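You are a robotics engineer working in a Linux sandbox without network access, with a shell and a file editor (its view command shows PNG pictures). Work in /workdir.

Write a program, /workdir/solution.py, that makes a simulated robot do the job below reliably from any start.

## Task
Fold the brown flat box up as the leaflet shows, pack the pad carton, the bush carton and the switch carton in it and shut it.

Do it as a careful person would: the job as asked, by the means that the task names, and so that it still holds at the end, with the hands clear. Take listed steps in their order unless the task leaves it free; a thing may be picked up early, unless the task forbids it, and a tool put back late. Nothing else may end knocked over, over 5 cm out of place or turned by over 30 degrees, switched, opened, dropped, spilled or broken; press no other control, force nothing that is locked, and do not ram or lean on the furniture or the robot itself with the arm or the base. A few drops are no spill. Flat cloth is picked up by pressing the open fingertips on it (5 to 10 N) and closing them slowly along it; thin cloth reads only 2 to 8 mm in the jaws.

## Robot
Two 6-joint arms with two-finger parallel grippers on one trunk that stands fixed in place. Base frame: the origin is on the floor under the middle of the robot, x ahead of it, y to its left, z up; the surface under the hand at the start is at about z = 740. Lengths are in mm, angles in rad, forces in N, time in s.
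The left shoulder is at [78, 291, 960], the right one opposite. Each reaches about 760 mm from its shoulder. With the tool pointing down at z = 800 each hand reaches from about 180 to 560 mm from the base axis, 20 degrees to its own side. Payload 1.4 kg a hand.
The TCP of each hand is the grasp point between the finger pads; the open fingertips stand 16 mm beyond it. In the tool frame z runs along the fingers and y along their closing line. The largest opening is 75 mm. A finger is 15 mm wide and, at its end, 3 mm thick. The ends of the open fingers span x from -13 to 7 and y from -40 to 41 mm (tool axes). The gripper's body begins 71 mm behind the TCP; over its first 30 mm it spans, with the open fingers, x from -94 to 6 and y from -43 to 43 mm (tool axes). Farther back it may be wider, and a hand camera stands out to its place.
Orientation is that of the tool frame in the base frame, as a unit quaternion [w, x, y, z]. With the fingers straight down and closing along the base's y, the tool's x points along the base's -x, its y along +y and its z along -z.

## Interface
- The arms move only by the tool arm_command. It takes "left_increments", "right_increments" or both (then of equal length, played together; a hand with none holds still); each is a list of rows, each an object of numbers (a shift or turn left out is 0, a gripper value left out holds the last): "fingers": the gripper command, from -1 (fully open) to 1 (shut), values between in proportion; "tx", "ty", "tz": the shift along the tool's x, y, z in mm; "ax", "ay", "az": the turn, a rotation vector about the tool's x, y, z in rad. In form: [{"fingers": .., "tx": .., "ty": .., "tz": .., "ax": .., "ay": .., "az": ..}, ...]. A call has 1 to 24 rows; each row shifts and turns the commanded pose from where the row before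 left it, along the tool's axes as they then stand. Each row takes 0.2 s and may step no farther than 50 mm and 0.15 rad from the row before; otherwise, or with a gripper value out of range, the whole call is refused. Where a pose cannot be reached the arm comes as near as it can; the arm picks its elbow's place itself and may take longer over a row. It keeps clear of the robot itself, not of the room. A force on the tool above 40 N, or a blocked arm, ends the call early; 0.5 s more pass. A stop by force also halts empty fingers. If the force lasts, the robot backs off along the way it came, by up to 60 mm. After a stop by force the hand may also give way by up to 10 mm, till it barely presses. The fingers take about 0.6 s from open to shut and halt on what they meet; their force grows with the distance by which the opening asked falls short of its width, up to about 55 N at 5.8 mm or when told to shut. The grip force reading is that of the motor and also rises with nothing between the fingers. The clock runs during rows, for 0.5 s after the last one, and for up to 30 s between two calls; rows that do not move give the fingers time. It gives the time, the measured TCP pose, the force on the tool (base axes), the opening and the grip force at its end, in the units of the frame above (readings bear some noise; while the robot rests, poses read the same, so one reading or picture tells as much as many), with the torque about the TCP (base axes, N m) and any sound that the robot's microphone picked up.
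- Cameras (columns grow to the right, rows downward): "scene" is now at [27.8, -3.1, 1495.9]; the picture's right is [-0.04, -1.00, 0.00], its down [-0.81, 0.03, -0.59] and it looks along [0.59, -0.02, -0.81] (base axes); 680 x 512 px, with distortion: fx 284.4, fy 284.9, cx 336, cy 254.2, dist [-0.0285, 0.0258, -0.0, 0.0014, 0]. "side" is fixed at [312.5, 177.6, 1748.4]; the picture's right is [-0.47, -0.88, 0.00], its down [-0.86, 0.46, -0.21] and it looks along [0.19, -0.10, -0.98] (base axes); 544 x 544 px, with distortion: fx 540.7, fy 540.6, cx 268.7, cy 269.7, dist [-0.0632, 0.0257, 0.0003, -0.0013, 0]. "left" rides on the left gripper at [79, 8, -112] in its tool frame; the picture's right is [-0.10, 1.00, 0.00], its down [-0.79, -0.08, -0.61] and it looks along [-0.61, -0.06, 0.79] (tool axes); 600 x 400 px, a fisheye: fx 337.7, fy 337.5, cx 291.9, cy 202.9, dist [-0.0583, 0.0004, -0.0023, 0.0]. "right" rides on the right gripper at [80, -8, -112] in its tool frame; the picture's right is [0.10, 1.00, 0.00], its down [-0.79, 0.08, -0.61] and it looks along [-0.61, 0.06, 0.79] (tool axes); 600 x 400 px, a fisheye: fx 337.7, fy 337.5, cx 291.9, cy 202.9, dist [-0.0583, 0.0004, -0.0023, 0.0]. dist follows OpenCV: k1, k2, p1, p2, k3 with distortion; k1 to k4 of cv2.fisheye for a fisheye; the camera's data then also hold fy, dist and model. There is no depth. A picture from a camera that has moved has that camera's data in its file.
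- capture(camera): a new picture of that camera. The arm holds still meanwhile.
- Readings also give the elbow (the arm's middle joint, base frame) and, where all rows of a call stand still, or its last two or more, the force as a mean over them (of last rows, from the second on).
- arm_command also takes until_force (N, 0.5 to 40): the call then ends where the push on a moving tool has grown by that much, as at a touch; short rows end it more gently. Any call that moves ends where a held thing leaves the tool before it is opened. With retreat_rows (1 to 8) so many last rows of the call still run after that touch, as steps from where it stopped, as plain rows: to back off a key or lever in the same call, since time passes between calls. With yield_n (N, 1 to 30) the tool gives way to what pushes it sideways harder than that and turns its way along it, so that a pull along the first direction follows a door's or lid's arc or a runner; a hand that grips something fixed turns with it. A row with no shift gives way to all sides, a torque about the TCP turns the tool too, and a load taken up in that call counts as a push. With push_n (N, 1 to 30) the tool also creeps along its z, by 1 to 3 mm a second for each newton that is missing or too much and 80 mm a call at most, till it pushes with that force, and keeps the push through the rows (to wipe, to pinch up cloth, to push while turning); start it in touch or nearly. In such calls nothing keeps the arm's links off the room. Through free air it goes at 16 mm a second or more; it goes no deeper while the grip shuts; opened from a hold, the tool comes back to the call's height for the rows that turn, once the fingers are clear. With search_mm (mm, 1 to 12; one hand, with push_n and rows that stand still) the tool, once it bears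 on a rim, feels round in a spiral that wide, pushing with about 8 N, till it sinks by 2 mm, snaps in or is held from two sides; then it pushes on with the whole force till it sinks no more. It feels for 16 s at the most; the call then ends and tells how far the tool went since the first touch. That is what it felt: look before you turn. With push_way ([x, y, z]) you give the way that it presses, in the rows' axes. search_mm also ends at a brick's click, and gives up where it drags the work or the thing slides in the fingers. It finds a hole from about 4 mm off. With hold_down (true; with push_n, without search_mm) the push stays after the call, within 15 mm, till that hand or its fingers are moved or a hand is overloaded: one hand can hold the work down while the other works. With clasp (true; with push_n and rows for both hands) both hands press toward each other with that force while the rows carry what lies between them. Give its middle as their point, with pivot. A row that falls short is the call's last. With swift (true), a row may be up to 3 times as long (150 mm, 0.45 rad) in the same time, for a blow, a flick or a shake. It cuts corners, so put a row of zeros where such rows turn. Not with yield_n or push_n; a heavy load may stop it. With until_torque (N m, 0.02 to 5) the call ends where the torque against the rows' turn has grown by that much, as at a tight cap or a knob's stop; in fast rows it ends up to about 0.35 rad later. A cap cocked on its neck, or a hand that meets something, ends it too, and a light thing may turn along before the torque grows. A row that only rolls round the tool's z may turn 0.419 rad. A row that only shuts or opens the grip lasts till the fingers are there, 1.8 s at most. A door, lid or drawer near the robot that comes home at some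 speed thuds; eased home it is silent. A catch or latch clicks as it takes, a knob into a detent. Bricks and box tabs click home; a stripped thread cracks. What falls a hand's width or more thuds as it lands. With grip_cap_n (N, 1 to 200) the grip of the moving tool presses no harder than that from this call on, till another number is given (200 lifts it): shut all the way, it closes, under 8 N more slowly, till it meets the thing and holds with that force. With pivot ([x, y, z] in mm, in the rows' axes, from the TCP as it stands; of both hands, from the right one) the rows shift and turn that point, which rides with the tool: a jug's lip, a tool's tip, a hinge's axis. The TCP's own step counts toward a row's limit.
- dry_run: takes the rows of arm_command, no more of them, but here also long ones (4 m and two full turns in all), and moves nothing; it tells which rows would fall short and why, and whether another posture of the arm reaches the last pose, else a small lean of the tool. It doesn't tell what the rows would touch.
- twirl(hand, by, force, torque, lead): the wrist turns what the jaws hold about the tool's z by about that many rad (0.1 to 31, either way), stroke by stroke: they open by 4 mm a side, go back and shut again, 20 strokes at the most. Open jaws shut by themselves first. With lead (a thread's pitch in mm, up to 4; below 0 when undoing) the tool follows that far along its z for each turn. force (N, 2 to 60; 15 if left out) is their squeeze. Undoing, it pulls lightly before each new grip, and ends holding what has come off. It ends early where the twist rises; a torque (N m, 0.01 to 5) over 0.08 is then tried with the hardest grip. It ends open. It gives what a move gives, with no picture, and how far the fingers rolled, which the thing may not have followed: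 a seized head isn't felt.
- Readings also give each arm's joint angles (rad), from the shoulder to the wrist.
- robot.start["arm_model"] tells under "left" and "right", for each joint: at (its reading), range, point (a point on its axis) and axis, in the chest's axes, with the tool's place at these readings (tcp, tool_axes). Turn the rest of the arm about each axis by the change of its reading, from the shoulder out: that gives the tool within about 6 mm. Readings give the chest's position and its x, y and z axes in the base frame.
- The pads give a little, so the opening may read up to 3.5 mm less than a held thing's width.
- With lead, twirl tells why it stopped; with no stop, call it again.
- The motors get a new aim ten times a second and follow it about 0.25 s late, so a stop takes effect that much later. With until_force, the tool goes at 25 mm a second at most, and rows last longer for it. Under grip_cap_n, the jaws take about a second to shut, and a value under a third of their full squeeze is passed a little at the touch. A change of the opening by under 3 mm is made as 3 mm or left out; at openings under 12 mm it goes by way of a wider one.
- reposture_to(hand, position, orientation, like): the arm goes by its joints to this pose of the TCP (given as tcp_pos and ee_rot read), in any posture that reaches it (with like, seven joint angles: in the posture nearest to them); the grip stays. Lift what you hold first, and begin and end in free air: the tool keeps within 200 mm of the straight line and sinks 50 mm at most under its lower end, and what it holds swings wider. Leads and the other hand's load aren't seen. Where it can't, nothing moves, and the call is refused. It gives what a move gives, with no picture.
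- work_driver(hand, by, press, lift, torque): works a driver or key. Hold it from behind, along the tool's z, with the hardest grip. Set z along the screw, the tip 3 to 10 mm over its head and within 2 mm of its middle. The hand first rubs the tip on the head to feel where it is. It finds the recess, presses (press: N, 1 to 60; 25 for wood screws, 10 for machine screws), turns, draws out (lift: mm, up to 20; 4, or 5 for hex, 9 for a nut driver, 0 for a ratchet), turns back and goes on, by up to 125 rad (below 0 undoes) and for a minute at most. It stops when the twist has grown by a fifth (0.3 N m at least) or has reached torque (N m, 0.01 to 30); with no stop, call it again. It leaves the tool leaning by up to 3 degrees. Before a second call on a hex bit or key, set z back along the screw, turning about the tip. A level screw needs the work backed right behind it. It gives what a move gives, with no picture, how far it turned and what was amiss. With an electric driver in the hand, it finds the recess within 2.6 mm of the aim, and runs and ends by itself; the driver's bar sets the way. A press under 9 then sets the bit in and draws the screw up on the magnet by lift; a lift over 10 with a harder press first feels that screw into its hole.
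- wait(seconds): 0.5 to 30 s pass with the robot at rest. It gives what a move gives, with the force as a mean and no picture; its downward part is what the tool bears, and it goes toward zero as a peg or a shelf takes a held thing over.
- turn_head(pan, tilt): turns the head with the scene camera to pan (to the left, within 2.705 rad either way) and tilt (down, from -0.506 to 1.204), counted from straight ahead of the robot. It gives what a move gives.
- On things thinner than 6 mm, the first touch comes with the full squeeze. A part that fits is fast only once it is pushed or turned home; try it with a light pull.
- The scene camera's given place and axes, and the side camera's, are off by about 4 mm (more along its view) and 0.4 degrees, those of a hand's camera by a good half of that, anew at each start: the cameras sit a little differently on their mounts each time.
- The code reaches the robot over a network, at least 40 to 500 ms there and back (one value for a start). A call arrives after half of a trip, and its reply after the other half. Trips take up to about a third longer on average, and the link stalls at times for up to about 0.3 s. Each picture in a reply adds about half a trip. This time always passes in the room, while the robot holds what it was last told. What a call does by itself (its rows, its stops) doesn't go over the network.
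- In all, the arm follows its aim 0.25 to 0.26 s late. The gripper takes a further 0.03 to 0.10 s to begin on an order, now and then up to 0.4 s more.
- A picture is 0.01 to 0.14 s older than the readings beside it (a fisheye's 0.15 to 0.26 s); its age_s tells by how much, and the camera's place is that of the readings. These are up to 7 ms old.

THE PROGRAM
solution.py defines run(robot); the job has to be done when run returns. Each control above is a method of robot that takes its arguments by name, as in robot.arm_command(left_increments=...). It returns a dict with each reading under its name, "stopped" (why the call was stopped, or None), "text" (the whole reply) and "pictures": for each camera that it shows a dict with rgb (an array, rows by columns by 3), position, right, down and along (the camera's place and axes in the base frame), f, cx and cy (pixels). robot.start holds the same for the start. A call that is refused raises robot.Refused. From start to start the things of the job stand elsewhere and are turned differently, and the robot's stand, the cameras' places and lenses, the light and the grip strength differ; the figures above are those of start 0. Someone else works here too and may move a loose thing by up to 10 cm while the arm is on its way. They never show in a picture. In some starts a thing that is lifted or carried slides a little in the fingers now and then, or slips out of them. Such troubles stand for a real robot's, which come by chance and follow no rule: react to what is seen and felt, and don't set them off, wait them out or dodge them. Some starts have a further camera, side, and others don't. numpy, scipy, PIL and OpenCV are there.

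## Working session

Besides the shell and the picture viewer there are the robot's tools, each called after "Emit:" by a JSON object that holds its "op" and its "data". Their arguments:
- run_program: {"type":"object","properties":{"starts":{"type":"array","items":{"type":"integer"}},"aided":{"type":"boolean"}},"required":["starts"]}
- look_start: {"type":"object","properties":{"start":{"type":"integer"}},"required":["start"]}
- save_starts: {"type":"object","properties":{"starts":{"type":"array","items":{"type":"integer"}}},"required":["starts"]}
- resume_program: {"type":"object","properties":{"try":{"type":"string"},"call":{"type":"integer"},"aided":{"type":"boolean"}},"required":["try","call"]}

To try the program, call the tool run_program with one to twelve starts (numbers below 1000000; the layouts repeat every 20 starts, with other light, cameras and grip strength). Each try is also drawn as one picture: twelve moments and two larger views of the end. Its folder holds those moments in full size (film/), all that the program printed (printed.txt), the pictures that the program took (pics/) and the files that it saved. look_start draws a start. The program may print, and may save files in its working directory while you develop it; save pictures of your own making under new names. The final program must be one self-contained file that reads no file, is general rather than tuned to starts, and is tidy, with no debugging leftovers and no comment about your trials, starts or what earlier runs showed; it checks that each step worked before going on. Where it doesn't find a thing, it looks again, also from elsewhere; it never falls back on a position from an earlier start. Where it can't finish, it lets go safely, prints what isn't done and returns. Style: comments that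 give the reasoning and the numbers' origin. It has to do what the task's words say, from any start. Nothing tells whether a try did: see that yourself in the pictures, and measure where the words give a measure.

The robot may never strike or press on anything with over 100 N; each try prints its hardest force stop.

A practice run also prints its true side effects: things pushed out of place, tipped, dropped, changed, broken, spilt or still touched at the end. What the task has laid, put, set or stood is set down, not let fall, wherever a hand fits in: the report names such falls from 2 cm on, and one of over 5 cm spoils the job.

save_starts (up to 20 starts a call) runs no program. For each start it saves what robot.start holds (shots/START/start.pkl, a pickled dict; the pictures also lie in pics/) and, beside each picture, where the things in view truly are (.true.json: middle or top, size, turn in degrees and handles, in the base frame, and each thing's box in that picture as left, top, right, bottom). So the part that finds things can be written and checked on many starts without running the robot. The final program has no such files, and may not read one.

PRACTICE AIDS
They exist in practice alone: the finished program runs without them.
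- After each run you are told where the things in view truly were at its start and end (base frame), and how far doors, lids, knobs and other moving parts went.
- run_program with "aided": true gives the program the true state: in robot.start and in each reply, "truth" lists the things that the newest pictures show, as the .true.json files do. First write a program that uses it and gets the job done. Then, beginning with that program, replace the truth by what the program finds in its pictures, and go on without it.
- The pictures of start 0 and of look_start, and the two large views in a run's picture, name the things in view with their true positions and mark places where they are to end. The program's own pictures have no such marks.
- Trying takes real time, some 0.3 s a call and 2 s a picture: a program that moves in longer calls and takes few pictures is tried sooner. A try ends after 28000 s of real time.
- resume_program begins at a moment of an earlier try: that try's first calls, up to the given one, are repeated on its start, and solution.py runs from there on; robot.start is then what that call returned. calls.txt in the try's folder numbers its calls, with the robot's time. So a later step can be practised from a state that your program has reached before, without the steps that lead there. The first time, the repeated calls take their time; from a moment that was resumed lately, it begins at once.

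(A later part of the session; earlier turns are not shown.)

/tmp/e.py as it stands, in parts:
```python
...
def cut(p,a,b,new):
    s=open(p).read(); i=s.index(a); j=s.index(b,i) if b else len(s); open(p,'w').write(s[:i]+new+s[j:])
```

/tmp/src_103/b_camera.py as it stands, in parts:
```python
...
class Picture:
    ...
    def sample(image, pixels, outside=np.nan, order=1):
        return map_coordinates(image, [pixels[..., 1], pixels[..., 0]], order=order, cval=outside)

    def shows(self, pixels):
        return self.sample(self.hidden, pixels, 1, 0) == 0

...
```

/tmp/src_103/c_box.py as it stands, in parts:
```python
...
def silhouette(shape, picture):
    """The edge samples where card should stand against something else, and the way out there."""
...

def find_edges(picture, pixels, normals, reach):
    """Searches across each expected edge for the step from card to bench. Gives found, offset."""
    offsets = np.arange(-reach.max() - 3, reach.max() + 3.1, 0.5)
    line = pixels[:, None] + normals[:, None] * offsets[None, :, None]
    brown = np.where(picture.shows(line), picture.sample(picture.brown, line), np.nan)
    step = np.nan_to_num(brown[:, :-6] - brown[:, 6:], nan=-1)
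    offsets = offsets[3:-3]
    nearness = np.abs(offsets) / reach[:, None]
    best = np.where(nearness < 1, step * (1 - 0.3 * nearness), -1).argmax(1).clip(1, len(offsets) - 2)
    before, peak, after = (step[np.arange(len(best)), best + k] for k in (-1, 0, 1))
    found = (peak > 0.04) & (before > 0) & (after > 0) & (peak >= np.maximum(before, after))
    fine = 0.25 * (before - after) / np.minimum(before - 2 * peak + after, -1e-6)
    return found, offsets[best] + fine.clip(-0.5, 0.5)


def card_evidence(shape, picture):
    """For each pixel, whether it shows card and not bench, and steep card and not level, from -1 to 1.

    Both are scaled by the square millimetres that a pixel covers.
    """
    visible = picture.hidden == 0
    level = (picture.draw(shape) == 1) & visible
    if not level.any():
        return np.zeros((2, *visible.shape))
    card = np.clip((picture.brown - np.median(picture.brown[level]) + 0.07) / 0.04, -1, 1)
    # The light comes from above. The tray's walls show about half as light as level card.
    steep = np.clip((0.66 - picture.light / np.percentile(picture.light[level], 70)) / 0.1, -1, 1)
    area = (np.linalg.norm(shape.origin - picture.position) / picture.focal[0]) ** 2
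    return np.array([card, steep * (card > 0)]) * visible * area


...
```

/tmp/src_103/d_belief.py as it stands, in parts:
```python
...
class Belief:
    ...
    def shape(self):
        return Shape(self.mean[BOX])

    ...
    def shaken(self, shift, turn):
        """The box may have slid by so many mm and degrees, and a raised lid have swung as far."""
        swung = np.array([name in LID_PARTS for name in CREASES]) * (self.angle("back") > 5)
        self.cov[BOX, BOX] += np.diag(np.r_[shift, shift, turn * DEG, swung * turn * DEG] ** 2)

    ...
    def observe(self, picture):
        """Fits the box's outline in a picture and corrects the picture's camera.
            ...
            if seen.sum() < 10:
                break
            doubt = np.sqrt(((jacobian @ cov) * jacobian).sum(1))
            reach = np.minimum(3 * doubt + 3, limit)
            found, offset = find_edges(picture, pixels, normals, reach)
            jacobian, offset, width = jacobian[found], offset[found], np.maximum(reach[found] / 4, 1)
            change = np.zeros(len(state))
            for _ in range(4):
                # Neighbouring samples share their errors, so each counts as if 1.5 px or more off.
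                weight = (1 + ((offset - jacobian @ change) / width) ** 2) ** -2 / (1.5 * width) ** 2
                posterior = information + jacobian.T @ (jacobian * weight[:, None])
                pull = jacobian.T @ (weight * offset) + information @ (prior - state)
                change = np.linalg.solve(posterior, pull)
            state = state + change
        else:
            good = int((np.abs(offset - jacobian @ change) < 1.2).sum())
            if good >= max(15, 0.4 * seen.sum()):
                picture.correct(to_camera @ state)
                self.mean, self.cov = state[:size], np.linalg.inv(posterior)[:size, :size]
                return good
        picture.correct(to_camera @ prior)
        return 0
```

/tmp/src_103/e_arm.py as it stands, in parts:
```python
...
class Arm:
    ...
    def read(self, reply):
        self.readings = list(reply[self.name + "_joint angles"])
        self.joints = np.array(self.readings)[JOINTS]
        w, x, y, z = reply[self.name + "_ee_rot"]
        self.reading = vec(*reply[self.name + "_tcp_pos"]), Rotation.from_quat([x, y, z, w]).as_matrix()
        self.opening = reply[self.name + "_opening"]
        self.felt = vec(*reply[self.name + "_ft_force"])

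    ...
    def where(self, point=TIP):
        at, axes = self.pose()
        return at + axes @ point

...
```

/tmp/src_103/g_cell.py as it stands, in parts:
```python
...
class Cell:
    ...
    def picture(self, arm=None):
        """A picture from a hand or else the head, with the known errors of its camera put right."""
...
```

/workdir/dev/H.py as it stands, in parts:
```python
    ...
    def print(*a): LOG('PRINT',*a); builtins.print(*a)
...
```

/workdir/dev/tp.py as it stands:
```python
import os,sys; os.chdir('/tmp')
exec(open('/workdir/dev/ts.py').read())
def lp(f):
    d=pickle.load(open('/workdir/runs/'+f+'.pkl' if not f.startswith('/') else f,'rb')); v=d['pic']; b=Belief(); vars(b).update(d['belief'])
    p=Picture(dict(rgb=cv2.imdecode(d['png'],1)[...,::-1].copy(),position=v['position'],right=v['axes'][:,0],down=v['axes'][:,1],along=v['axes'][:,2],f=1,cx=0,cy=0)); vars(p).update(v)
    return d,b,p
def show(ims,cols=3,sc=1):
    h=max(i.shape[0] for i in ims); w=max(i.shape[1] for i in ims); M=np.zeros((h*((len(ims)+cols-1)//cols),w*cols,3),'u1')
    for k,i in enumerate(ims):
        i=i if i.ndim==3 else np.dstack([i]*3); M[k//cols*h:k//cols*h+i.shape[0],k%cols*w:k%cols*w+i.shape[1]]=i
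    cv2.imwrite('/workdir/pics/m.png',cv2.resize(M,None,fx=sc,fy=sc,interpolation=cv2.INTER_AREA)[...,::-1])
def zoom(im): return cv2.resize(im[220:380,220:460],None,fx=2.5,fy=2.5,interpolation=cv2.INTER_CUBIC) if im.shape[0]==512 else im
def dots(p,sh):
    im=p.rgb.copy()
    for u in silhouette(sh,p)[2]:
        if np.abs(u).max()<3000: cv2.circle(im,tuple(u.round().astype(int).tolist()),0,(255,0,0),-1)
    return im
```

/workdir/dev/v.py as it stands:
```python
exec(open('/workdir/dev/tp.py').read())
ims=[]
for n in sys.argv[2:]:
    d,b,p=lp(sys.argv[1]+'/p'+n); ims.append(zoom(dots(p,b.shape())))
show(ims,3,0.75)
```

View /workdir/pics/m.png

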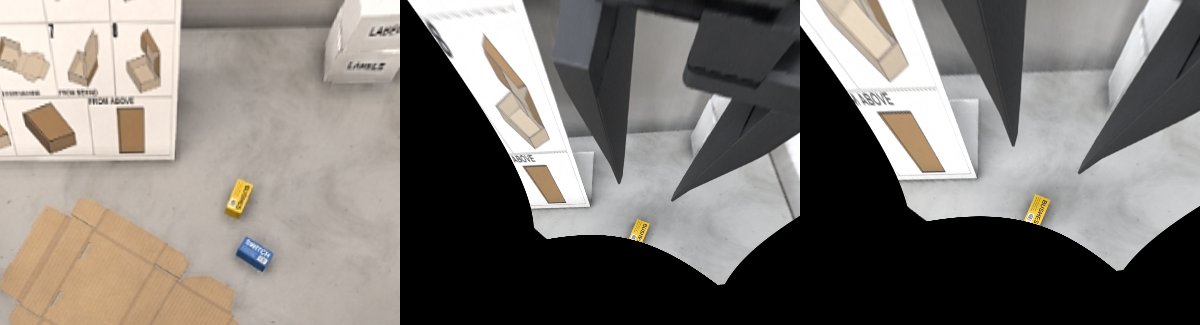

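```bash
cd /workdir; for s in 3 4; do sed -n '/^== 5/,/PRINT/p' runs/103_start$s/log.txt | cut -c1-120 | uniq | grep -vE "sights|drag|bring" | head -34 | tail -27; echo; done
```

```text
   fit p162 50 dbox [2.2 2.2] -0.4 s-:98/95
touch_bench:116 f e[2,-2,1] o50 F[1,0,9] #163 
press:96 b e[2,-4,1] o50 F[-2,-2,18] #164 box [388, 30, 741] 180.0 t0 
lift:143 f e[-2,-1,1] o51 F[5,-2,-1] #165 
lift:148 f e[-2,0,-1] o51 F[3,3,-2] #166 
lift:148 f e[-2,0,-1] o51 F[5,1,-2] #167 s+=3
lift:156 f e[0,-5,-2] o50 F[-2,1,-1] #168 s+=1
flick:170 f e[1,-2,2] o50 F[0,0,7] #169 
lift:143 f e[-1,-3,0] o51 F[9,-1,0] #170 
lift:148 f e[-1,-1,-2] o51 F[7,2,-2] #171 box [389, 30, 741] 180.0 t0 s+=9
lift:148 f e[-2,-4,-4] o51 F[8,0,-4] #172 box [391, 31, 741] 179.0 t0 s+=20
lift:148 f e[-2,-4,-2] o51 F[8,0,-1] #173 s+=37
lift:156 f e[-3,-4,0] o50 F[-2,1,-2] #174 s+=16
fold_side:88 f e[1,-2,0] o50 F[-1,2,-1] #175 
overfold_side:46 f e[-4,3,5] o51 F[5,-1,0] #176 
overfold_side:49 f e[-3,2,4] o51 F[3,-1,-2] #177 s+=30
overfold_side:49 f e[-1,0,1] o50 F[1,-1,-2] #178 s+=15
overfold_side:49 f e[-13,4,7] o50 F[2,-1,-1] #179 
overfold_side:49 f e[-6,-1,3] o50 F[3,-1,1] #180 
overfold_side:56 f e[-6,-1,2] o50 F[3,-1,0] #181 
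overfold_side:56 f e[-2,-1,1] o50 F[4,-1,1] #182 
overfold_side:56 f e[-3,-1,1] o50 F[0,1,0] #183 
overfold_side:60 f e[-14,-7,-5] o50 F[4,-1,1] #184 
overfold_side:64 f e[2,-1,0] o50 F[0,-1,-1] #186 box [390, 31, 741] 179.0 t0 
leave:99 b e[2,2,-2] o50 F[0,-1,-1] #187 
   fit p189 287 dbox [0.9 1.4] -0.4 e++:-30/0 e+-:-30/0
   scan {'s+': (10, 15.3)}

   fit p136 55 dbox [-1.7  2.9] 0.4 s-:98/95
touch_bench:116 f e[0,-1,1] o50 F[0,0,6] #137 
press:96 b e[0,1,2] o50 F[-1,1,20] #138 box [391, 30, 741] -179.0 t0 
lift:143 f e[-2,-3,0] o50 F[3,0,-1] #139 box [391, 31, 741] -179.0 t0 
lift:148 f e[-2,0,-1] o50 F[4,4,-2] #140 
lift:148 f e[-2,0,-1] o50 F[5,1,-1] #141 
lift:148 f e[-2,0,-1] o50 F[4,0,-2] #142 
lift:148 f e[-2,0,0] o50 F[4,2,-2] #143 box [391, 31, 741] -180.0 t0 s+=4
lift:156 f e[1,-3,-2] o50 F[0,1,0] #144 s+=1
flick:170 f e[2,-3,2] o50 F[0,-1,6] #145 
lift:143 f e[-2,-5,0] o51 F[6,0,0] #146 
lift:148 f e[-3,-3,-3] o51 F[5,2,-2] #147 box [393, 31, 741] 180.0 t0 s+=7
lift:148 f e[-3,-5,-4] o51 F[7,-1,-3] #148 box [394, 32, 741] 179.0 t0 s+=19
lift:148 f e[-3,-5,-2] o51 F[7,1,-1] #149 s+=35
lift:156 f e[-1,-2,1] o50 F[-1,3,-1] #150 s+=14
fold_side:88 f e[2,-1,-1] o50 F[-1,1,-1] #151 
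overfold_side:46 f e[-5,3,2] o50 F[4,-1,1] #152 
overfold_side:49 f e[-3,2,1] o50 F[3,0,-4] #153 s+=25
overfold_side:49 f e[-5,2,1] o50 F[0,1,-2] #154 s+=13
overfold_side:49 f e[-12,4,4] o50 F[2,-1,0] #155 
overfold_side:49 f e[-8,1,3] o50 F[3,-2,1] #156 
overfold_side:56 f e[-7,0,2] o50 F[2,0,1] #157 
overfold_side:56 f e[-2,0,1] o50 F[2,-1,0] #158 
overfold_side:56 f e[-1,1,1] o50 F[2,-1,2] #159 
overfold_side:60 f e[-13,-8,-5] o50 F[0,0,1] #160 
overfold_side:64 f e[2,-2,-3] o50 F[-1,0,-2] #162 
leave:99 b e[3,1,-1] o50 F[-2,-1,0] #163 
```

```bash
cd /workdir; for d in runs/102_start* runs/103_start*; do for k in 4 5; do echo "$(basename $d) $k: $(sed -n "/^== $k/,/leave:99/p" $d/log.txt | grep -E '^(lift|overfold|fold_side|flick)' | grep -oE ' s[+-]=-?[0-9]+' | cut -c5- | tr '\n' ' ' | cut -c1-100)"; done; done
```

```text
102_start0 4: 2 5 13 20 34 11 24 38 58 83 110 135 138 140 142 144 147 95 
102_start0 5: 5 1 6 10 0 4 1 9 14 0 4 1 8 17 30 10 12 14 12 22 32 44 19 34 44 62 84 104 120 134 138 140 142 144 14
102_start11 4: 4 6 15 36 13 26 39 55 78 99 122 135 137 139 142 144 147 95 
102_start11 5: 2 1 7 18 36 14 29 38 50 80 109 123 136 140 142 146 148 93 
102_start13 4: 3 1 5 10 20 38 14 26 40 62 92 119 135 138 140 142 146 148 136 3 1 6 18 31 35 14 25 34 46 69 107 124 
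102_start13 5: 3 1 6 18 31 35 14 25 34 46 69 107 124 135 136 139 142 146 88 
102_start2 4: 2 8 20 34 37 14 28 41 60 80 103 134 136 138 141 143 146 148 96 
102_start2 5: 2 8 17 35 14 27 35 46 69 107 123 135 138 140 142 144 146 90 
102_start5 4: 2 8 18 34 12 25 41 56 81 104 134 138 140 142 146 148 96 
102_start5 5: 2 6 17 36 15 32 37 49 79 104 122 136 138 139 141 143 146 149 94 
102_start8 4: 2 9 22 34 40 15 30 43 62 86 122 135 138 140 142 146 148 150 96 
102_start8 5: 5 1 7 18 32 35 12 25 37 50 75 107 125 135 138 140 143 145 88 
103_start0 4: 2 0 4 14 0 
103_start0 5: 4 1 7 15 33 11 24 32 12 
103_start1 4: 3 6 17 34 14 27 40 62 84 104 129 135 136 139 142 145 148 95 
103_start1 5: 3 1 8 19 35 14 24 13 
103_start10 4: 2 8 15 30 12 24 37 56 77 92 120 135 138 141 144 88 
103_start10 5: 2 4 1 7 19 34 14 26 33 49 70 103 120 135 138 141 143 145 88 
103_start12 4: 3 1 9 18 34 12 24 38 52 73 86 124 135 138 140 142 86 
103_start12 5: 3 8 12 22 36 52 37 31 34 48 52 62 74 93 112 134 136 138 141 144 147 93 
103_start14 4: 3 1 3 7 20 32 38 15 29 41 61 83 95 129 135 139 141 143 145 148 96 
103_start14 5: 2 4 1 8 19 33 13 24 11 
103_start15 4: 2 5 1 6 20 34 13 11 26 39 58 83 103 130 135 137 138 141 143 147 95 
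103_start15 5: 2 0 9 20 34 13 24 34 43 74 107 122 135 138 140 143 145 88 
103_start16 4: 2 8 22 33 37 14 27 40 59 81 106 133 135 136 139 141 143 146 148 96 
103_start16 5: 2 4 1 8 18 33 12 24 32 44 68 106 122 135 137 140 142 144 146 90 
103_start3 4: 3 1 5 7 17 37 15 28 42 60 79 92 113 135 137 139 141 143 144 147 95 
103_start3 5: 3 1 9 20 37 16 30 15 
103_start4 4: 2 4 7 17 38 15 30 43 62 83 102 131 135 139 140 143 145 148 95 
103_start4 5: 4 1 7 19 35 14 25 13 
103_start6 4: 2 5 6 17 36 14 27 42 59 85 106 134 136 138 142 105 92 99 110 120 132 138 142 144 147 94 
103_start6 5: 3 8 18 34 14 15 28 35 47 68 107 122 135 137 139 141 145 147 92 
103_start7 4: 
103_start7 5: 
103_start9 4: 5 14 30 34 13 26 40 54 78 97 123 135 137 139 141 143 88 
103_start9 5: 4 1 8 19 34 14 25 33 44 75 107 123 135 137 140 142 144 146 89 
```

```bash
cd /workdir; for s in 16 9; do sed -n '/^== 5/,/leave:99/p' runs/103_start$s/log.txt | cut -c1-120 | uniq | grep -vE "sights|drag|bring" | grep -E "dbox|box|^(overfold_side:(4|5)|fold_side)" | tail -14; echo; done;  sed -n '/^== 4/,/leave:99/p' runs/103_start16/log.txt | cut -c1-120 | grep -E "^(overfold_side:(4|5)|fold_side)"; echo; sed -n '/^== 4/,/PRINT/p' runs/103_start0/log.txt | cut -c1-120 | uniq | grep -vE "sights|drag|bring" | tail -34 | head -26
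```

```text
press:96 b e[2,0,2] o50 F[0,2,22] #152 box [385, 30, 741] 180.0 t0 
lift:148 f e[-1,-1,-2] o50 F[7,2,-4] #159 box [386, 30, 741] 180.0 t0 s+=8
lift:148 f e[-1,-3,-4] o50 F[9,-3,-3] #160 box [387, 31, 741] 179.0 t0 s+=18
fold_side:88 f e[1,-1,-1] o50 F[-2,2,-2] #163 
overfold_side:46 f e[-3,3,3] o50 F[4,1,0] #164 
overfold_side:49 f e[-1,3,-1] o50 F[3,0,-2] #165 s+=24
overfold_side:49 f e[5,1,-4] o50 F[3,1,-3] #166 s+=32
overfold_side:49 f e[12,-1,-3] o50 F[8,-1,1] #167 s+=44
overfold_side:49 f e[11,-1,-1] o50 F[6,-1,2] #168 s+=68
overfold_side:56 f e[-6,6,2] o50 F[6,0,1] #169 s+=106
overfold_side:56 f e[-6,5,2] o50 F[4,0,1] #170 s+=122
overfold_side:56 f e[-6,6,3] o50 F[6,-1,3] #171 s+=135
overfold_side:64 f e[2,-2,-2] o50 F[0,-1,-2] #178 box [388, 31, 741] 179.0 t0 s+=90 e++=-22 e+-=-22
leave:99 b e[-2,2,-5] o50 F[0,-1,-2] #179 box [387, 31, 741] 179.0 t0 

   fit p136 59 dbox [1.7 2.9] 0.4 s-:92/88
press:96 b e[2,-1,4] o50 F[-3,0,19] #138 box [385, 30, 741] -180.0 t0 
lift:143 f e[0,-2,0] o51 F[7,-2,0] #146 box [385, 30, 741] 180.0 t0 
lift:148 f e[-1,-1,-2] o51 F[8,1,-3] #147 box [386, 30, 741] 180.0 t0 s+=8
lift:148 f e[-1,-3,-4] o51 F[6,-1,-4] #148 box [387, 31, 741] 179.0 t0 s+=19
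fold_side:88 f e[1,-1,-2] o50 F[-1,2,-1] #151 
overfold_side:46 f e[-3,3,1] o50 F[5,-1,1] #152 
overfold_side:49 f e[-1,2,-1] o50 F[4,1,-3] #153 s+=25
overfold_side:49 f e[6,0,-3] o50 F[4,0,-3] #154 s+=33
overfold_side:49 f e[13,-1,-3] o51 F[7,-3,-1] #155 s+=44
overfold_side:49 f e[7,-1,0] o50 F[6,-2,2] #156 s+=75
overfold_side:56 f e[-6,4,3] o50 F[5,0,0] #157 s+=107
overfold_side:56 f e[-6,5,2] o50 F[4,0,2] #158 s+=123
overfold_side:56 f e[-5,6,3] o50 F[5,0,3] #159 s+=135

fold_side:77 f e[2,1,-1] o0 F[1,0,-1] #89 
fold_side:88 f e[0,-1,2] o50 F[1,1,0] #109 
overfold_side:46 f e[3,-1,-1] o50 F[-1,-1,0] #110 
overfold_side:49 f e[2,-1,-5] o50 F[-6,2,-2] #111 s-=27
overfold_side:49 f e[-2,-1,-5] o50 F[-6,0,-2] #112 s-=40
overfold_side:49 f e[-2,-3,-2] o50 F[-3,-1,1] #113 s-=59
overfold_side:49 f e[-1,-2,1] o50 F[-6,-1,2] #114 s-=81
overfold_side:56 f e[3,3,0] o50 F[-6,2,2] #115 s-=106
overfold_side:56 f e[8,3,-4] o50 F[-5,1,1] #116 s-=133
overfold_side:56 f e[1,4,1] o50 F[-4,0,4] #117 s-=135

flick:163 f e[0,1,2] o50 F[-1,1,1] #91 
   fit p92 71 dbox [0.2 1.4] 0.4
touch_bench:116 f e[2,0,3] o50 F[-3,0,6] #93 
press:96 b e[-1,0,1] o50 F[0,-1,20] #94 box [362, 32, 741] 179.0 t0 
lift:143 f e[-1,2,1] o50 F[-5,1,3] #95 
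lift:148 f e[1,-1,1] o50 F[-3,-3,-1] #96 s-=2
lift:148 f e[0,-1,0] o50 F[-3,-2,-2] #97 
lift:156 f e[1,0,1] o50 F[6,-1,0] #98 s-=0
flick:170 f e[1,2,2] o50 F[1,0,6] #99 
lift:143 f e[-1,4,2] o51 F[-9,1,1] #100 box [362, 33, 741] 179.0 t0 
lift:148 f e[-1,-1,-3] o51 F[-6,-3,-2] #101 box [361, 33, 741] 179.0 t0 s-=4
lift:148 f e[-2,-1,-5] o51 F[-14,-1,-3] #102 box [361, 33, 741] 180.0 t0 s-=14
lift:148 f e[83,-6,-19] o50 F[3,-1,0] #103 box [358, 33, 741] -179.0 t0 s-=0
lift:156 f e[5,0,4] o50 F[4,-1,1] #104 
fold_side:88 f e[4,1,3] o50 F[3,-1,0] #105 
overfold_side:46 f e[3,1,-1] o50 F[-7,0,0] #106 
overfold_side:49 f e[17,-1,-5] o50 F[-5,1,-2] #107 
overfold_side:49 f e[16,0,-8] o50 F[-6,1,0] #108 
overfold_side:49 f e[10,0,-7] o50 F[-4,3,-2] #109 
overfold_side:49 f e[4,0,-6] o50 F[-3,1,-1] #110 
overfold_side:56 f e[10,-2,-8] o50 F[-3,2,0] #111 
overfold_side:56 f e[5,-1,-5] o50 F[-5,1,-1] #112 
overfold_side:56 f e[0,0,-4] o50 F[-4,1,-1] #113 
overfold_side:60 f e[29,-9,-17] o50 F[-3,0,3] #114 
overfold_side:64 f e[3,-2,-3] o50 F[0,1,-1] #116 
leave:99 b e[2,-1,-2] o50 F[0,-1,-2] #117 
```

```bash
cd /workdir; L=runs/103_start6/log.txt; grep -B7 -A1 "arm was blocked" $L | head -9| cut -c1-130; echo; grep -B9 "left hand shut on nothing" $L | cut -c1-150; echo; grep -B8 "not where it was" $L | cut -c1-150; grep -B8 "stands at 84" $L | grep scan; echo; for s in 1 15; do grep -B7 "make room: the right hand shut" runs/103_start$s/log.txt | cut -c1-140; done
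```

```text
overfold_side:56 f e[3,2,1] o50 F[-6,1,2] #80 s-=106
overfold_side:56 f e[9,2,-4] o50 F[-6,2,1] #81 s-=134
overfold_side:56 f e[1,2,1] o50 F[-4,0,4] #82 
overfold_side:60 f e[1,2,1] o50 F[-3,1,7] #83 s-=136 e-+=-3 e--=-3
overfold_side:60 f e[1,3,1] o50 F[-5,1,7] #84 s-=138 e-+=-7 e--=-7
overfold_side:60 f e[1,4,0] o50 F[-6,1,10] #85 s-=142 e-+=-13 e--=-13
overfold_side:60 f e[1,5,1] o50 F[-5,0,9] #86 e-+=-18 e--=-18
   ! 87 stopped in row 1 (left hand): the arm was blocked (hand on something outside); the commanded pose is now the measured one
overfold_side:60 f e[-13,8,3] o50 F[-2,0,1] #89 box [330, 17, 741] -179.0 t0 s-=105 e-+=-6 e--=-6

roll_over:208 f e[2,-3,-2] o2 F[2,0,0] #210 box [371, -2, 742] 180.0 t0 s+=93 e+-=23
roll_over:209 f e[-3,0,3] o2 F[0,-2,3] #212 box [377, -1, 744] 179.0 t2 back=2 s+=91 e+-=165
roll_over:212 f e[0,-3,-1] o30 F[0,0,0] #214 box [377, -1, 742] 179.0 t0 back=0 e+-=92
roll_over:204 f e[0,-4,-2] o75 F[-1,2,0] #216 
   fit p217 0 dbox [-7.5  5.2] 1.1 s-:97/94
   fit p217 0 dbox [-7.5  5.2] 1.1 s-:97/94
   fit p218 200 dbox [-3.1  7.6] -0.0 s-:97/94
roll_over:207 f e[-2,-1,1] o16 F[0,0,0] #219 
roll_over:208 f e[-2,-1,1] o0 F[0,-2,0] #220 
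PRINT fold in the front ears: the left hand shut on nothing

   fit p265 134 dbox [-4.5  7.2] 1.1 s-:97/88 e+-:96/92
fold_ears:105 b e[1,0,-2] o0 F[-2,0,-1] #266 
__init__:90 f e[2,-1,-2] o70 F[1,-1,0] #268 
press:96 f e[1,-2,-2] o70 F[-1,-1,17] #269 
roll_over:204 b e[-1,2,1] o71 F[0,1,1] #270 
   fit p271 0 dbox [-4.5  7.2] 1.1 s-:97/88 e+-:96/92
   fit p271 0 dbox [-4.5  7.2] 1.1 s-:97/88 e+-:96/92
   fit p272 0 dbox [-4.5  7.2] 1.1 s-:97/88 e+-:96/92
PRINT fold in the back ears: the box is not where it was
   scan {'s-': (86, 81.0)}
   scan {'e-+': (-2, -5.6)}
   scan {'e--': (-2, -5.6)}
   scan {'e++': (90, 89.6)}
   scan {'e-+': (84, 83.6)}

set_aside:104 f e[0,1,-1] o75 F[-1,2,-1] b e[1,0,-1] o75 F[-1,0,0] #45 
   fit p46 285 dbox [-1.1 -2.2] 0.6
approach:55 b e[0,1,4] o75 F[2,1,-1] #47 
   fit p48 87 dbox [-2.1  0.1] 0.8
   find bush [1.8 1.2] 0
carry_carton:85 b e[1,-1,0] o62 F[0,0,0] #49  bush[496, -405, 750, -164, 0]
carry_carton:86 b e[2,0,-3] o0 F[1,0,0] #50 
PRINT make room: the right hand shut on nothing
set_aside:104 f e[2,-2,1] o75 F[0,2,-1] b e[0,0,-2] o44 F[-1,-1,0] #57 
   fit p58 219 dbox [1.7 1.9] 0.5
approach:55 b e[-3,0,0] o75 F[0,0,1] #59 
   fit p60 129 dbox [0.9 3. ] 0.7
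   find switch [5.2 6.2] 1
carry_carton:85 b e[0,1,0] o59 F[0,1,1] #61  switch[335, -326, 751, 44, 0]
carry_carton:86 b e[1,0,-3] o0 F[0,-1,1] #62 
PRINT make room: the right hand shut on nothing
```

```bash
cd /workdir; grep -E "fit p|^==|PRINT" runs/103_start6/log.txt | sed -n '24,84p' | cut -c1-110; python3 dev/v.py 103_start6 217 218 271 272 265 205 2>&1 | tail -1
```

```text
   fit p42 195 dbox [-3.9  8. ] 0.1
== 3 make room call 42 t 69.7 real 104
   fit p44 199 dbox [-3.5  7.9] 0.1
   fit p45 190 dbox [-3.5  7.8] 0.1
== 4 fold up the far side call 45 t 72.5 real 111
   fit p47 58 dbox [-5.3  6.3] -0.0
   fit p55 106 dbox [-6.4  5. ] -0.2
   fit p56 182 dbox [-5.5  6.9] 0.2
   fit p60 59 dbox [-6.7  6.7] -0.0
PRINT fold up the far side: stopped in row 1 (left hand): the arm was blocked (hand on something outside); the
   fit p94 188 dbox [-0.9  7.1] -0.2 e--:4/-6
   fit p99 211 dbox [-2.6  7. ] -0.1
   fit p99 118 dbox [-4.3  6.2] -0.0
   fit p99 93 dbox [-4.1  6.4] 0.0
PRINT fold up the far side: ('side', -1) stands at 84 degrees
   fit p105 90 dbox [-3.8  5.9] 0.1
   fit p113 99 dbox [-5.   7.1] 0.5 s-:83/81
   fit p114 140 dbox [-4.8  6.1] 0.5 s-:83/81
   fit p118 50 dbox [-4.  5.] 0.1
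   fit p134 271 dbox [-3.7  6.6] 0.4
   fit p139 259 dbox [-3.6  6.8] 0.4
   fit p139 147 dbox [-2.9  6.3] 0.4
   fit p139 114 dbox [-3.   6.2] 0.5
== 5 fold up the near side call 140 t 250.5 real 349
   fit p142 89 dbox [-4.   6.2] 0.4 s-:97/94
   fit p150 156 dbox [-4.8  6.3] 0.1 s-:97/94
   fit p151 195 dbox [-4.9  6.5] 0.0 s-:97/94
   fit p156 36 dbox [-5.9  7.9] 0.3 s-:97/94
   fit p188 287 dbox [-3.2  7.6] 0.8
   fit p193 291 dbox [-2.5  7.6] 0.7
   fit p193 169 dbox [-2.9  7.2] 0.7
   fit p193 158 dbox [-2.8  7. ] 0.7
== 6 fold in the front ears call 194 t 353.7 real 481
   fit p196 0 dbox [-2.8  7. ] 0.7 s-:97/94
   fit p196 0 dbox [-2.8  7. ] 0.7 s-:97/94
   fit p197 275 dbox [-2.3  7.8] 0.7 s-:97/94
   fit p202 138 dbox [-3.4  6.3] 1.0 s-:97/94
   fit p203 167 dbox [-3.8  5.9] 0.9 s-:97/94
   fit p208 85 dbox [-3.4  6.1] 1.1
   fit p217 0 dbox [-7.5  5.2] 1.1 s-:97/94
   fit p217 0 dbox [-7.5  5.2] 1.1 s-:97/94
   fit p218 200 dbox [-3.1  7.6] -0.0 s-:97/94
PRINT fold in the front ears: the left hand shut on nothing
   fit p226 288 dbox [-2.8  7.7] -0.0
   fit p231 288 dbox [-2.8  7.6] -0.1
   fit p231 150 dbox [-3.3  6.9] -0.0
   fit p231 108 dbox [-3.   7.1] -0.0
PRINT fold in the front ears: ('ear', -1, -1) stands at -40 degrees
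   fit p241 87 dbox [-2.9  7. ] 0.0 s-:97/94
   fit p250 218 dbox [-1.   6.6] 0.7 e--:90/84
   fit p255 218 dbox [-2.4  7.3] 0.8 e+-:96/92 e--:86/84
   fit p255 154 dbox [-2.8  6.7] 0.8 e+-:96/92 e--:86/84
   fit p255 90 dbox [-3.1  6.6] 0.8 e+-:96/92
== 7 fold in the back ears call 256 t 516.0 real 719
   fit p258 99 dbox [-3.3  6.2] 0.8 s-:97/88 e+-:96/92
   fit p264 113 dbox [-4.2  6.8] 1.1 s-:97/88 e+-:96/92
   fit p265 134 dbox [-4.5  7.2] 1.1 s-:97/88 e+-:96/92
   fit p271 0 dbox [-4.5  7.2] 1.1 s-:97/88 e+-:96/92
   fit p271 0 dbox [-4.5  7.2] 1.1 s-:97/88 e+-:96/92
   fit p272 0 dbox [-4.5  7.2] 1.1 s-:97/88 e+-:96/92
PRINT fold in the back ears: the box is not where it was
FileNotFoundError: [Errno 2] No such file or directory: '/workdir/runs/103_start6/p205.pkl'
```

```bash
cd /workdir; cat > /tmp/t4.py <<'EOF'
exec(open('/workdir/dev/tp.py').read())
ims=[]
for n in sys.argv[2:]:
    d,b,p=lp(sys.argv[1]+'/p'+n); im=dots(p,b.shape()); im[p.hidden>0,2]=150; ims.append(zoom(im))
show(ims,3,0.8)
EOF
python3 /tmp/t4.py 103_start6 196 217 218 271 272 265; grep -c "fit p.* 0 " runs/103*/log.txt | tr '\n' ' '
```

```text
runs/103_start0/log.txt:11 runs/103_start1/log.txt:15 runs/103_start10/log.txt:5 runs/103_start12/log.txt:6 runs/103_start14/log.txt:4 runs/103_start15/log.txt:11 runs/103_start16/log.txt:12 runs/103_start3/log.txt:5 runs/103_start4/log.txt:6 runs/103_start6/log.txt:23 runs/103_start7/log.txt:5 runs/103_start9/log.txt:8 
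```

View /workdir/pics/m.png

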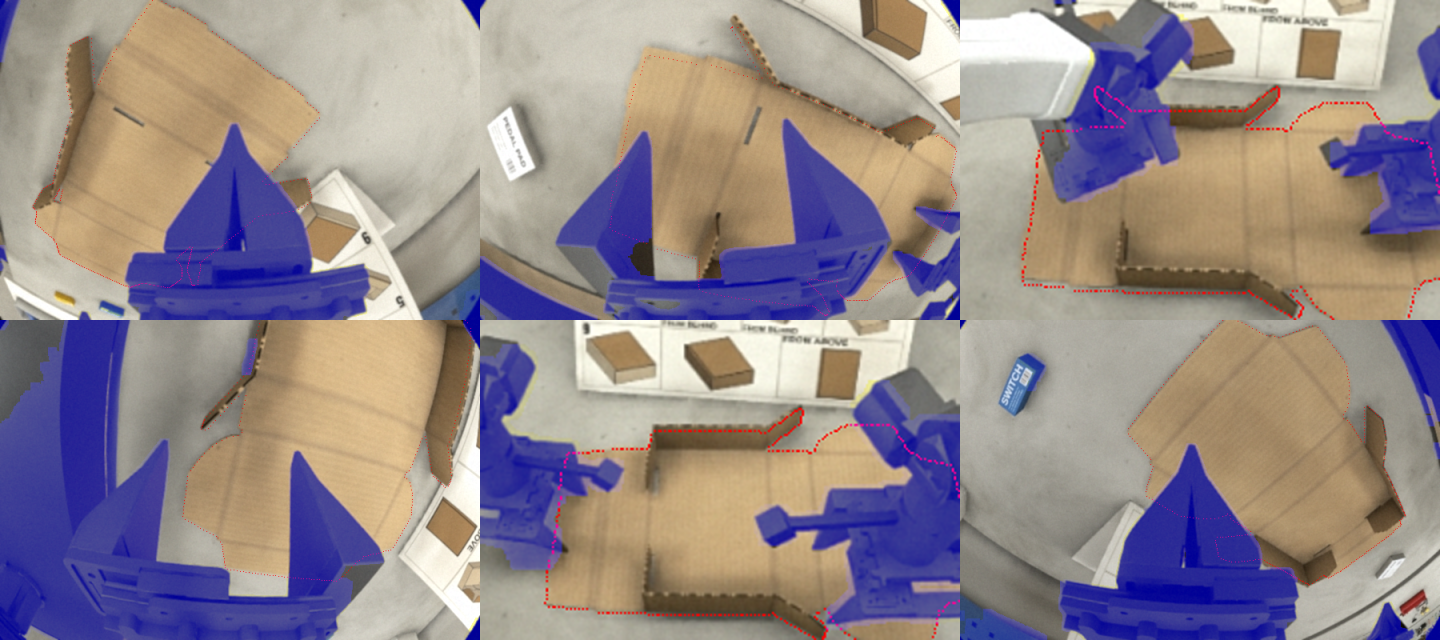

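```bash
cd /workdir; cat > /tmp/t5.py <<'EOF'
exec(open('/workdir/dev/tp.py').read())
np.set_printoptions(precision=3)
def stats(f):
    d,b,p=lp(f); pts,pan,px,nr=silhouette(b.shape(),p)
    seen=p.shows(px)&p.shows(px+3*nr)
    if seen.sum()<5: return
    ins,out=p.sample(p.brown,px-5*nr)[seen],p.sample(p.brown,px+5*nr)[seen]
    found,off=find_edges(p,px,nr,np.full(len(px),4.))
    offs=np.arange(-7,7.1,.5); line=px[seen][:,None]+nr[seen][:,None]*offs[None,:,None]; br=p.sample(p.brown,line); st=np.nan_to_num(br[:,:-6]-br[:,6:]).max(1)
    print(f,'seen',seen.sum(),'found',found.sum(),'in %.3f out %.3f'%(np.nanmedian(ins),np.nanmedian(out)),'peak',np.percentile(st,[20,50,80]),'fit',b.observe(p))
for n in '196 217 218 271 272 265 203 208'.split(): stats('103_start6/p'+n)
for s in (0,1,12,16,14):
    for f in sorted(glob.glob('/workdir/runs/103_start%d/p*.pkl'%s))[30:42:4]: stats(f[14:-4])
EOF
python3 /tmp/t5.py
```

```text
103_start6/p196 seen 277 found 135 in 0.152 out 0.037 peak [0.066 0.071 0.086] fit 130
103_start6/p217 seen 248 found 48 in 0.147 out 0.047 peak [0.052 0.069 0.084] fit 0
103_start6/p218 seen 310 found 150 in 0.150 out 0.033 peak [0.075 0.082 0.111] fit 200
103_start6/p271 seen 230 found 102 in 0.146 out 0.029 peak [0.071 0.077 0.098] fit 0
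103_start6/p272 seen 263 found 166 in 0.153 out 0.033 peak [0.078 0.091 0.116] fit 0
103_start6/p265 seen 278 found 142 in 0.147 out 0.027 peak [0.072 0.078 0.1  ] fit 134
103_start6/p203 seen 343 found 182 in 0.146 out 0.028 peak [0.072 0.077 0.105] fit 167
103_start6/p208 seen 202 found 115 in 0.173 out 0.039 peak [0.066 0.083 0.098] fit 93
103_start0/p087 seen 220 found 36 in 0.127 out 0.088 peak [0.017 0.028 0.074] fit 0
103_start0/p121 seen 281 found 32 in 0.119 out 0.012 peak [0.012 0.035 0.069] fit 0
103_start0/p168 seen 294 found 121 in 0.127 out 0.012 peak [0.024 0.071 0.085] fit 138
103_start1/p074 seen 141 found 60 in 0.137 out 0.027 peak [0.065 0.069 0.071] fit 95
103_start1/p093 seen 219 found 29 in 0.149 out 0.110 peak [0.018 0.042 0.071] fit 0
103_start1/p133 seen 278 found 112 in 0.148 out 0.030 peak [0.064 0.072 0.091] fit 145
103_start12/p111 seen 274 found 87 in 0.160 out 0.047 peak [0.052 0.075 0.105] fit 155
103_start12/p128 seen 106 found 48 in 0.148 out 0.046 peak [0.071 0.078 0.087] fit 60
103_start12/p169 seen 268 found 151 in 0.161 out 0.046 peak [0.077 0.082 0.118] fit 152
103_start16/p087 seen 230 found 80 in 0.129 out 0.016 peak [0.015 0.072 0.076] fit 125
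103_start16/p130 seen 295 found 129 in 0.128 out 0.012 peak [0.069 0.074 0.088] fit 185
103_start16/p145 seen 268 found 130 in 0.177 out 0.060 peak [0.074 0.078 0.083] fit 192
103_start14/p111 seen 224 found 126 in 0.188 out 0.066 peak [0.073 0.08  0.114] fit 120
103_start14/p128 seen 65 found 7 in 0.115 out 0.049 peak [0.069 0.076 0.082] fit 34
103_start14/p169 seen 71 found 39 in 0.158 out 0.049 peak [0.073 0.078 0.085] fit 41
```

```bash
cd /workdir; cat > /tmp/f3.py <<'EOF'
exec(open('/tmp/e.py').read())
cut('src/c_box.py','def find_edges(','def card_evidence','''def find_edges(picture, pixels, normals, reach):
    """Searches across each expected edge for the step from card to bench. Gives found, offset."""
    offsets = np.arange(-reach.max() - 2, reach.max() + 2.1, 0.5)
    line = pixels[:, None] + normals[:, None] * offsets[None, :, None]
    brown = np.where(picture.shows(line), picture.sample(picture.brown, line), np.nan)
    step = np.nan_to_num(brown[:, :-6] - brown[:, 6:], nan=-1)  # over 3 px; 0.07 or more at an edge
    before, peak, after, offsets = step[:, :-2], step[:, 1:-1], step[:, 2:], offsets[4:-4]
    nearness = np.abs(offsets) / reach[:, None]
    found = (nearness < 1) & (peak > 0.04) & (peak >= np.maximum(before, after)) & (before > 0) & (after > 0)
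    best = np.arange(len(pixels)), (found * peak * (1 - 0.3 * nearness)).argmax(1)
    fine = 0.25 * (before - after) / np.minimum(before - 2 * peak + after, -1e-6)
    return found[best], (offsets + fine.clip(-0.5, 0.5))[best]


''')
EOF
python3 /tmp/f3.py; cat > /tmp/t6.py <<'EOF'
exec(open('/workdir/dev/tp.py').read())
import copy,inspect
src=open('/workdir/src/d_belief.py').read().replace('            if good >= max(15','            self.q=(good,int(seen.sum()))\n            if good >= max(15')
exec(src)
rng=np.random.default_rng(0); T=[];Fa=[]
for s in sys.argv[1:]:
    for f in sorted(glob.glob('/workdir/runs/103_start%s/p*.pkl'%s))[16::3]:
        d,b,p=lp(f)
        if d['box'] is None: continue
        b0=copy.deepcopy(b); b.q=(0,1); b.shaken(3,1); r=b.observe(p); T.append((b.q[0]/b.q[1],b.q[1],f[14:-4],d['index']))
        if not r: continue
        g=copy.deepcopy(b); a=rng.uniform(0,6.3); g.cov=b0.cov; g.mean[:2]+=rng.uniform(25,80)*vec(np.cos(a),np.sin(a)); g.q=(0,1); g.shaken(12,4); g.observe(p)
        e=np.linalg.norm(g.mean[:2]-b.mean[:2])
        if e>8: Fa.append((round(g.q[0]/g.q[1],2),g.q[1],round(e),f[18:-4]))
q=np.array([t[0] for t in T]); print(len(q),np.percentile(q,[5,10,25,50,75]).round(2).tolist()); print([(round(t[0],2),)+t[1:] for t in sorted(T)[:12]]); print(len(Fa),sorted(Fa)[::-1][:12])
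EOF
python3 /tmp/t6.py 6 0 4 > /tmp/o1.txt & python3 /tmp/t6.py 12 14 3 > /tmp/o2.txt; wait; cat /tmp/o1.txt /tmp/o2.txt
```

```text
93 [0.48, 0.57, 0.76, 0.92, 0.96]
[(0.0, 1, '103_start0/p514', 14), (0.0, 1, '103_start6/p548', 13), (0.35, 162, '103_start0/p426', 10), (0.4, 15, '103_start4/p434', 13), (0.45, 276, '103_start0/p121', 4), (0.5, 226, '103_start0/p174', 5), (0.53, 238, '103_start0/p088', 4), (0.53, 238, '103_start0/p079', 4), (0.54, 200, '103_start0/p325', 8), (0.56, 257, '103_start0/p266', 6), (0.59, 292, '103_start4/p170', 5), (0.59, 200, '103_start6/p099', 4)]
49 [(0.48, 425, 19, 'start0/p166'), (0.46, 234, 44, 'start4/p361'), (0.39, 281, 56, 'start0/p560'), (0.36, 106, 42, 'start4/p392'), (0.34, 387, 57, 'start6/p561'), (0.28, 121, 76, 'start0/p188'), (0.28, 82, 45, 'start4/p136'), (0.27, 374, 37, 'start4/p042'), (0.27, 373, 76, 'start0/p042'), (0.27, 211, 78, 'start0/p048'), (0.26, 252, 58, 'start4/p170'), (0.25, 257, 50, 'start0/p088')]
85 [0.67, 0.73, 0.85, 0.92, 0.95]
[(0.0, 1, '103_start14/p486', 12), (0.0, 1, '103_start3/p462', 13), (0.6, 293, '103_start14/p161', 5), (0.6, 296, '103_start3/p194', 5), (0.67, 226, '103_start12/p066', 4), (0.68, 404, '103_start12/p106', 4), (0.69, 213, '103_start12/p114', 5), (0.71, 185, '103_start12/p338', 10), (0.72, 109, '103_start12/p128', 5), (0.75, 182, '103_start3/p250', 6), (0.78, 69, '103_start14/p196', 5), (0.79, 244, '103_start14/p114', 5)]
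48 [(0.51, 102, 13, 'start3/p307'), (0.48, 246, 29, 'start3/p519'), (0.47, 304, 76, 'start12/p309'), (0.47, 249, 52, 'start12/p429'), (0.44, 273, 69, 'start12/p379'), (0.38, 219, 55, 'start14/p563'), (0.36, 319, 71, 'start12/p466'), (0.35, 220, 71, 'start3/p388'), (0.32, 142, 65, 'start14/p437'), (0.31, 380, 79, 'start3/p487'), (0.31, 229, 61, 'start12/p230'), (0.28, 18, 27, 'start3/p048')]
```

```bash
cd /workdir; sed -i 's/good >= max(15, 0.4 \* seen.sum())/good >= max(15, 0.52 * seen.sum())/; s/so each counts as if 1.5 px or more off/so each counts as if 1.8 px or more off/; s/(1.5 \* width)/(1.8 * width)/' src/d_belief.py; sed -n '/#388/,$p' runs/103_start16/log.txt | cut -c1-140 | uniq | sed -n 2,34p | grep -vE "^roll_front:1[56][0-9] b"
```

```text
roll_front:147 f e[0,-4,1] o75 F[-1,-1,0] #389 front=78
roll_front:154 f e[-1,-6,-11] o44 F[-3,1,1] #390 front=65 top=42 inner=78
roll_front:154 f e[-1,-5,-1] o38 F[0,-2,11] #391 top=40 inner=80
roll_front:156 f e[5,-8,-12] o47 F[0,-3,5] #392 box [363, -2, 741] -180.0 t0 front=50 top=13 inner=97 e+-=98
roll_front:156 f e[5,-7,-12] o46 F[3,-3,2] #393 front=55 top=5 inner=108
roll_front:156 f e[5,-4,-9] o45 F[4,-6,1] #394 box [363, -2, 741] 180.0 t0 front=64 top=-0 inner=111
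roll_front:156 f e[6,1,-8] o45 F[7,-8,0] #395 front=74
roll_front:156 f e[6,5,-8] o45 F[5,-8,0] #396 front=84
roll_front:158 f e[5,9,-7] o45 F[6,-7,-2] #397 front=90
roll_front:158 f e[5,4,-6] o45 F[7,-6,-5] #398 box [363, -2, 742] 180.0 t0 front=87 top=9
roll_front:158 f e[4,7,-7] o45 F[2,-2,-5] #399 
roll_front:158 f e[4,9,-8] o45 F[2,-2,-5] #400 
roll_front:159 f e[3,10,-9] o45 F[-1,1,-3] #401 box [363, -2, 741] 180.0 t0 
roll_front:162 f e[3,9,-8] o46 F[-1,0,-2] #402 front=82 top=14 inner=106
roll_front:162 f e[4,6,-7] o46 F[-1,0,3] #403 front=74 e+-=94
roll_front:162 f e[4,6,-8] o46 F[1,-2,10] #404 top=16
roll_front:162 f e[4,7,-11] o46 F[1,-3,15] #405 
roll_front:162 f e[3,7,-17] o45 F[0,-2,18] #406 top=21 inner=102
roll_front:163 f e[3,5,-18] o45 F[2,0,-7] #407 box [363, -2, 742] 180.0 t0 e+-=92
roll_front:164 f e[-2,6,-27] o43 F[3,1,-13] #408 box [368, 5, 771] 179.0 t24 front=53 top=5 inner=116 back=25 e+-=88
leave:99 b e[1,-4,0] o0 F[-1,-2,0] #409 box [366, 11, 788] 179.0 t27 front=50 back=19 lid=6 e+-=94
sights:179 f e[3,0,0] o43 F[2,1,-2] b e[1,-3,-3] o0 F[3,-2,-2] #410 box [321, 385, 902] -153.0 t41 front=36 top=6 back=10 lid=1
   fit p411 0 dbox [  45.7 -383.2] -26.5 front:51/36 top:48/6 inner:50/116 back:-0/10 s-:97/91 e--:96/90
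   fit p411 0 dbox [65. 77.] -19.5 front:51/36 top:48/6 inner:50/116 back:-0/10 s-:97/91 e--:96/90
   ! 412 heard: thud
sights:188 f e[1,-1,1] o75 F[-3,-1,1] #412 box [321, 381, 757] -156.0 t10 front=44 top=16 inner=66
sights:190 f e[3,0,2] o75 F[4,0,-2] #414 
sights:188 b e[157,865,19] o0 F[1,-1,-1] #414 
PRINT roll the front wall over: the right arm cannot reach [343. 460. 928.]
back_off:120 f e[2,0,-1] o75 F[-1,-1,-1] #415 
back_off:120 b e[-2,-1,-1] o20 F[-1,-1,0] #416 
back_off:122 f e[2,0,0] o75 F[-1,0,1] b e[-1,0,-3] o20 F[2,-1,0] #417 
drag:253 f e[4,1,3] o0 F[4,4,0] #418 
```

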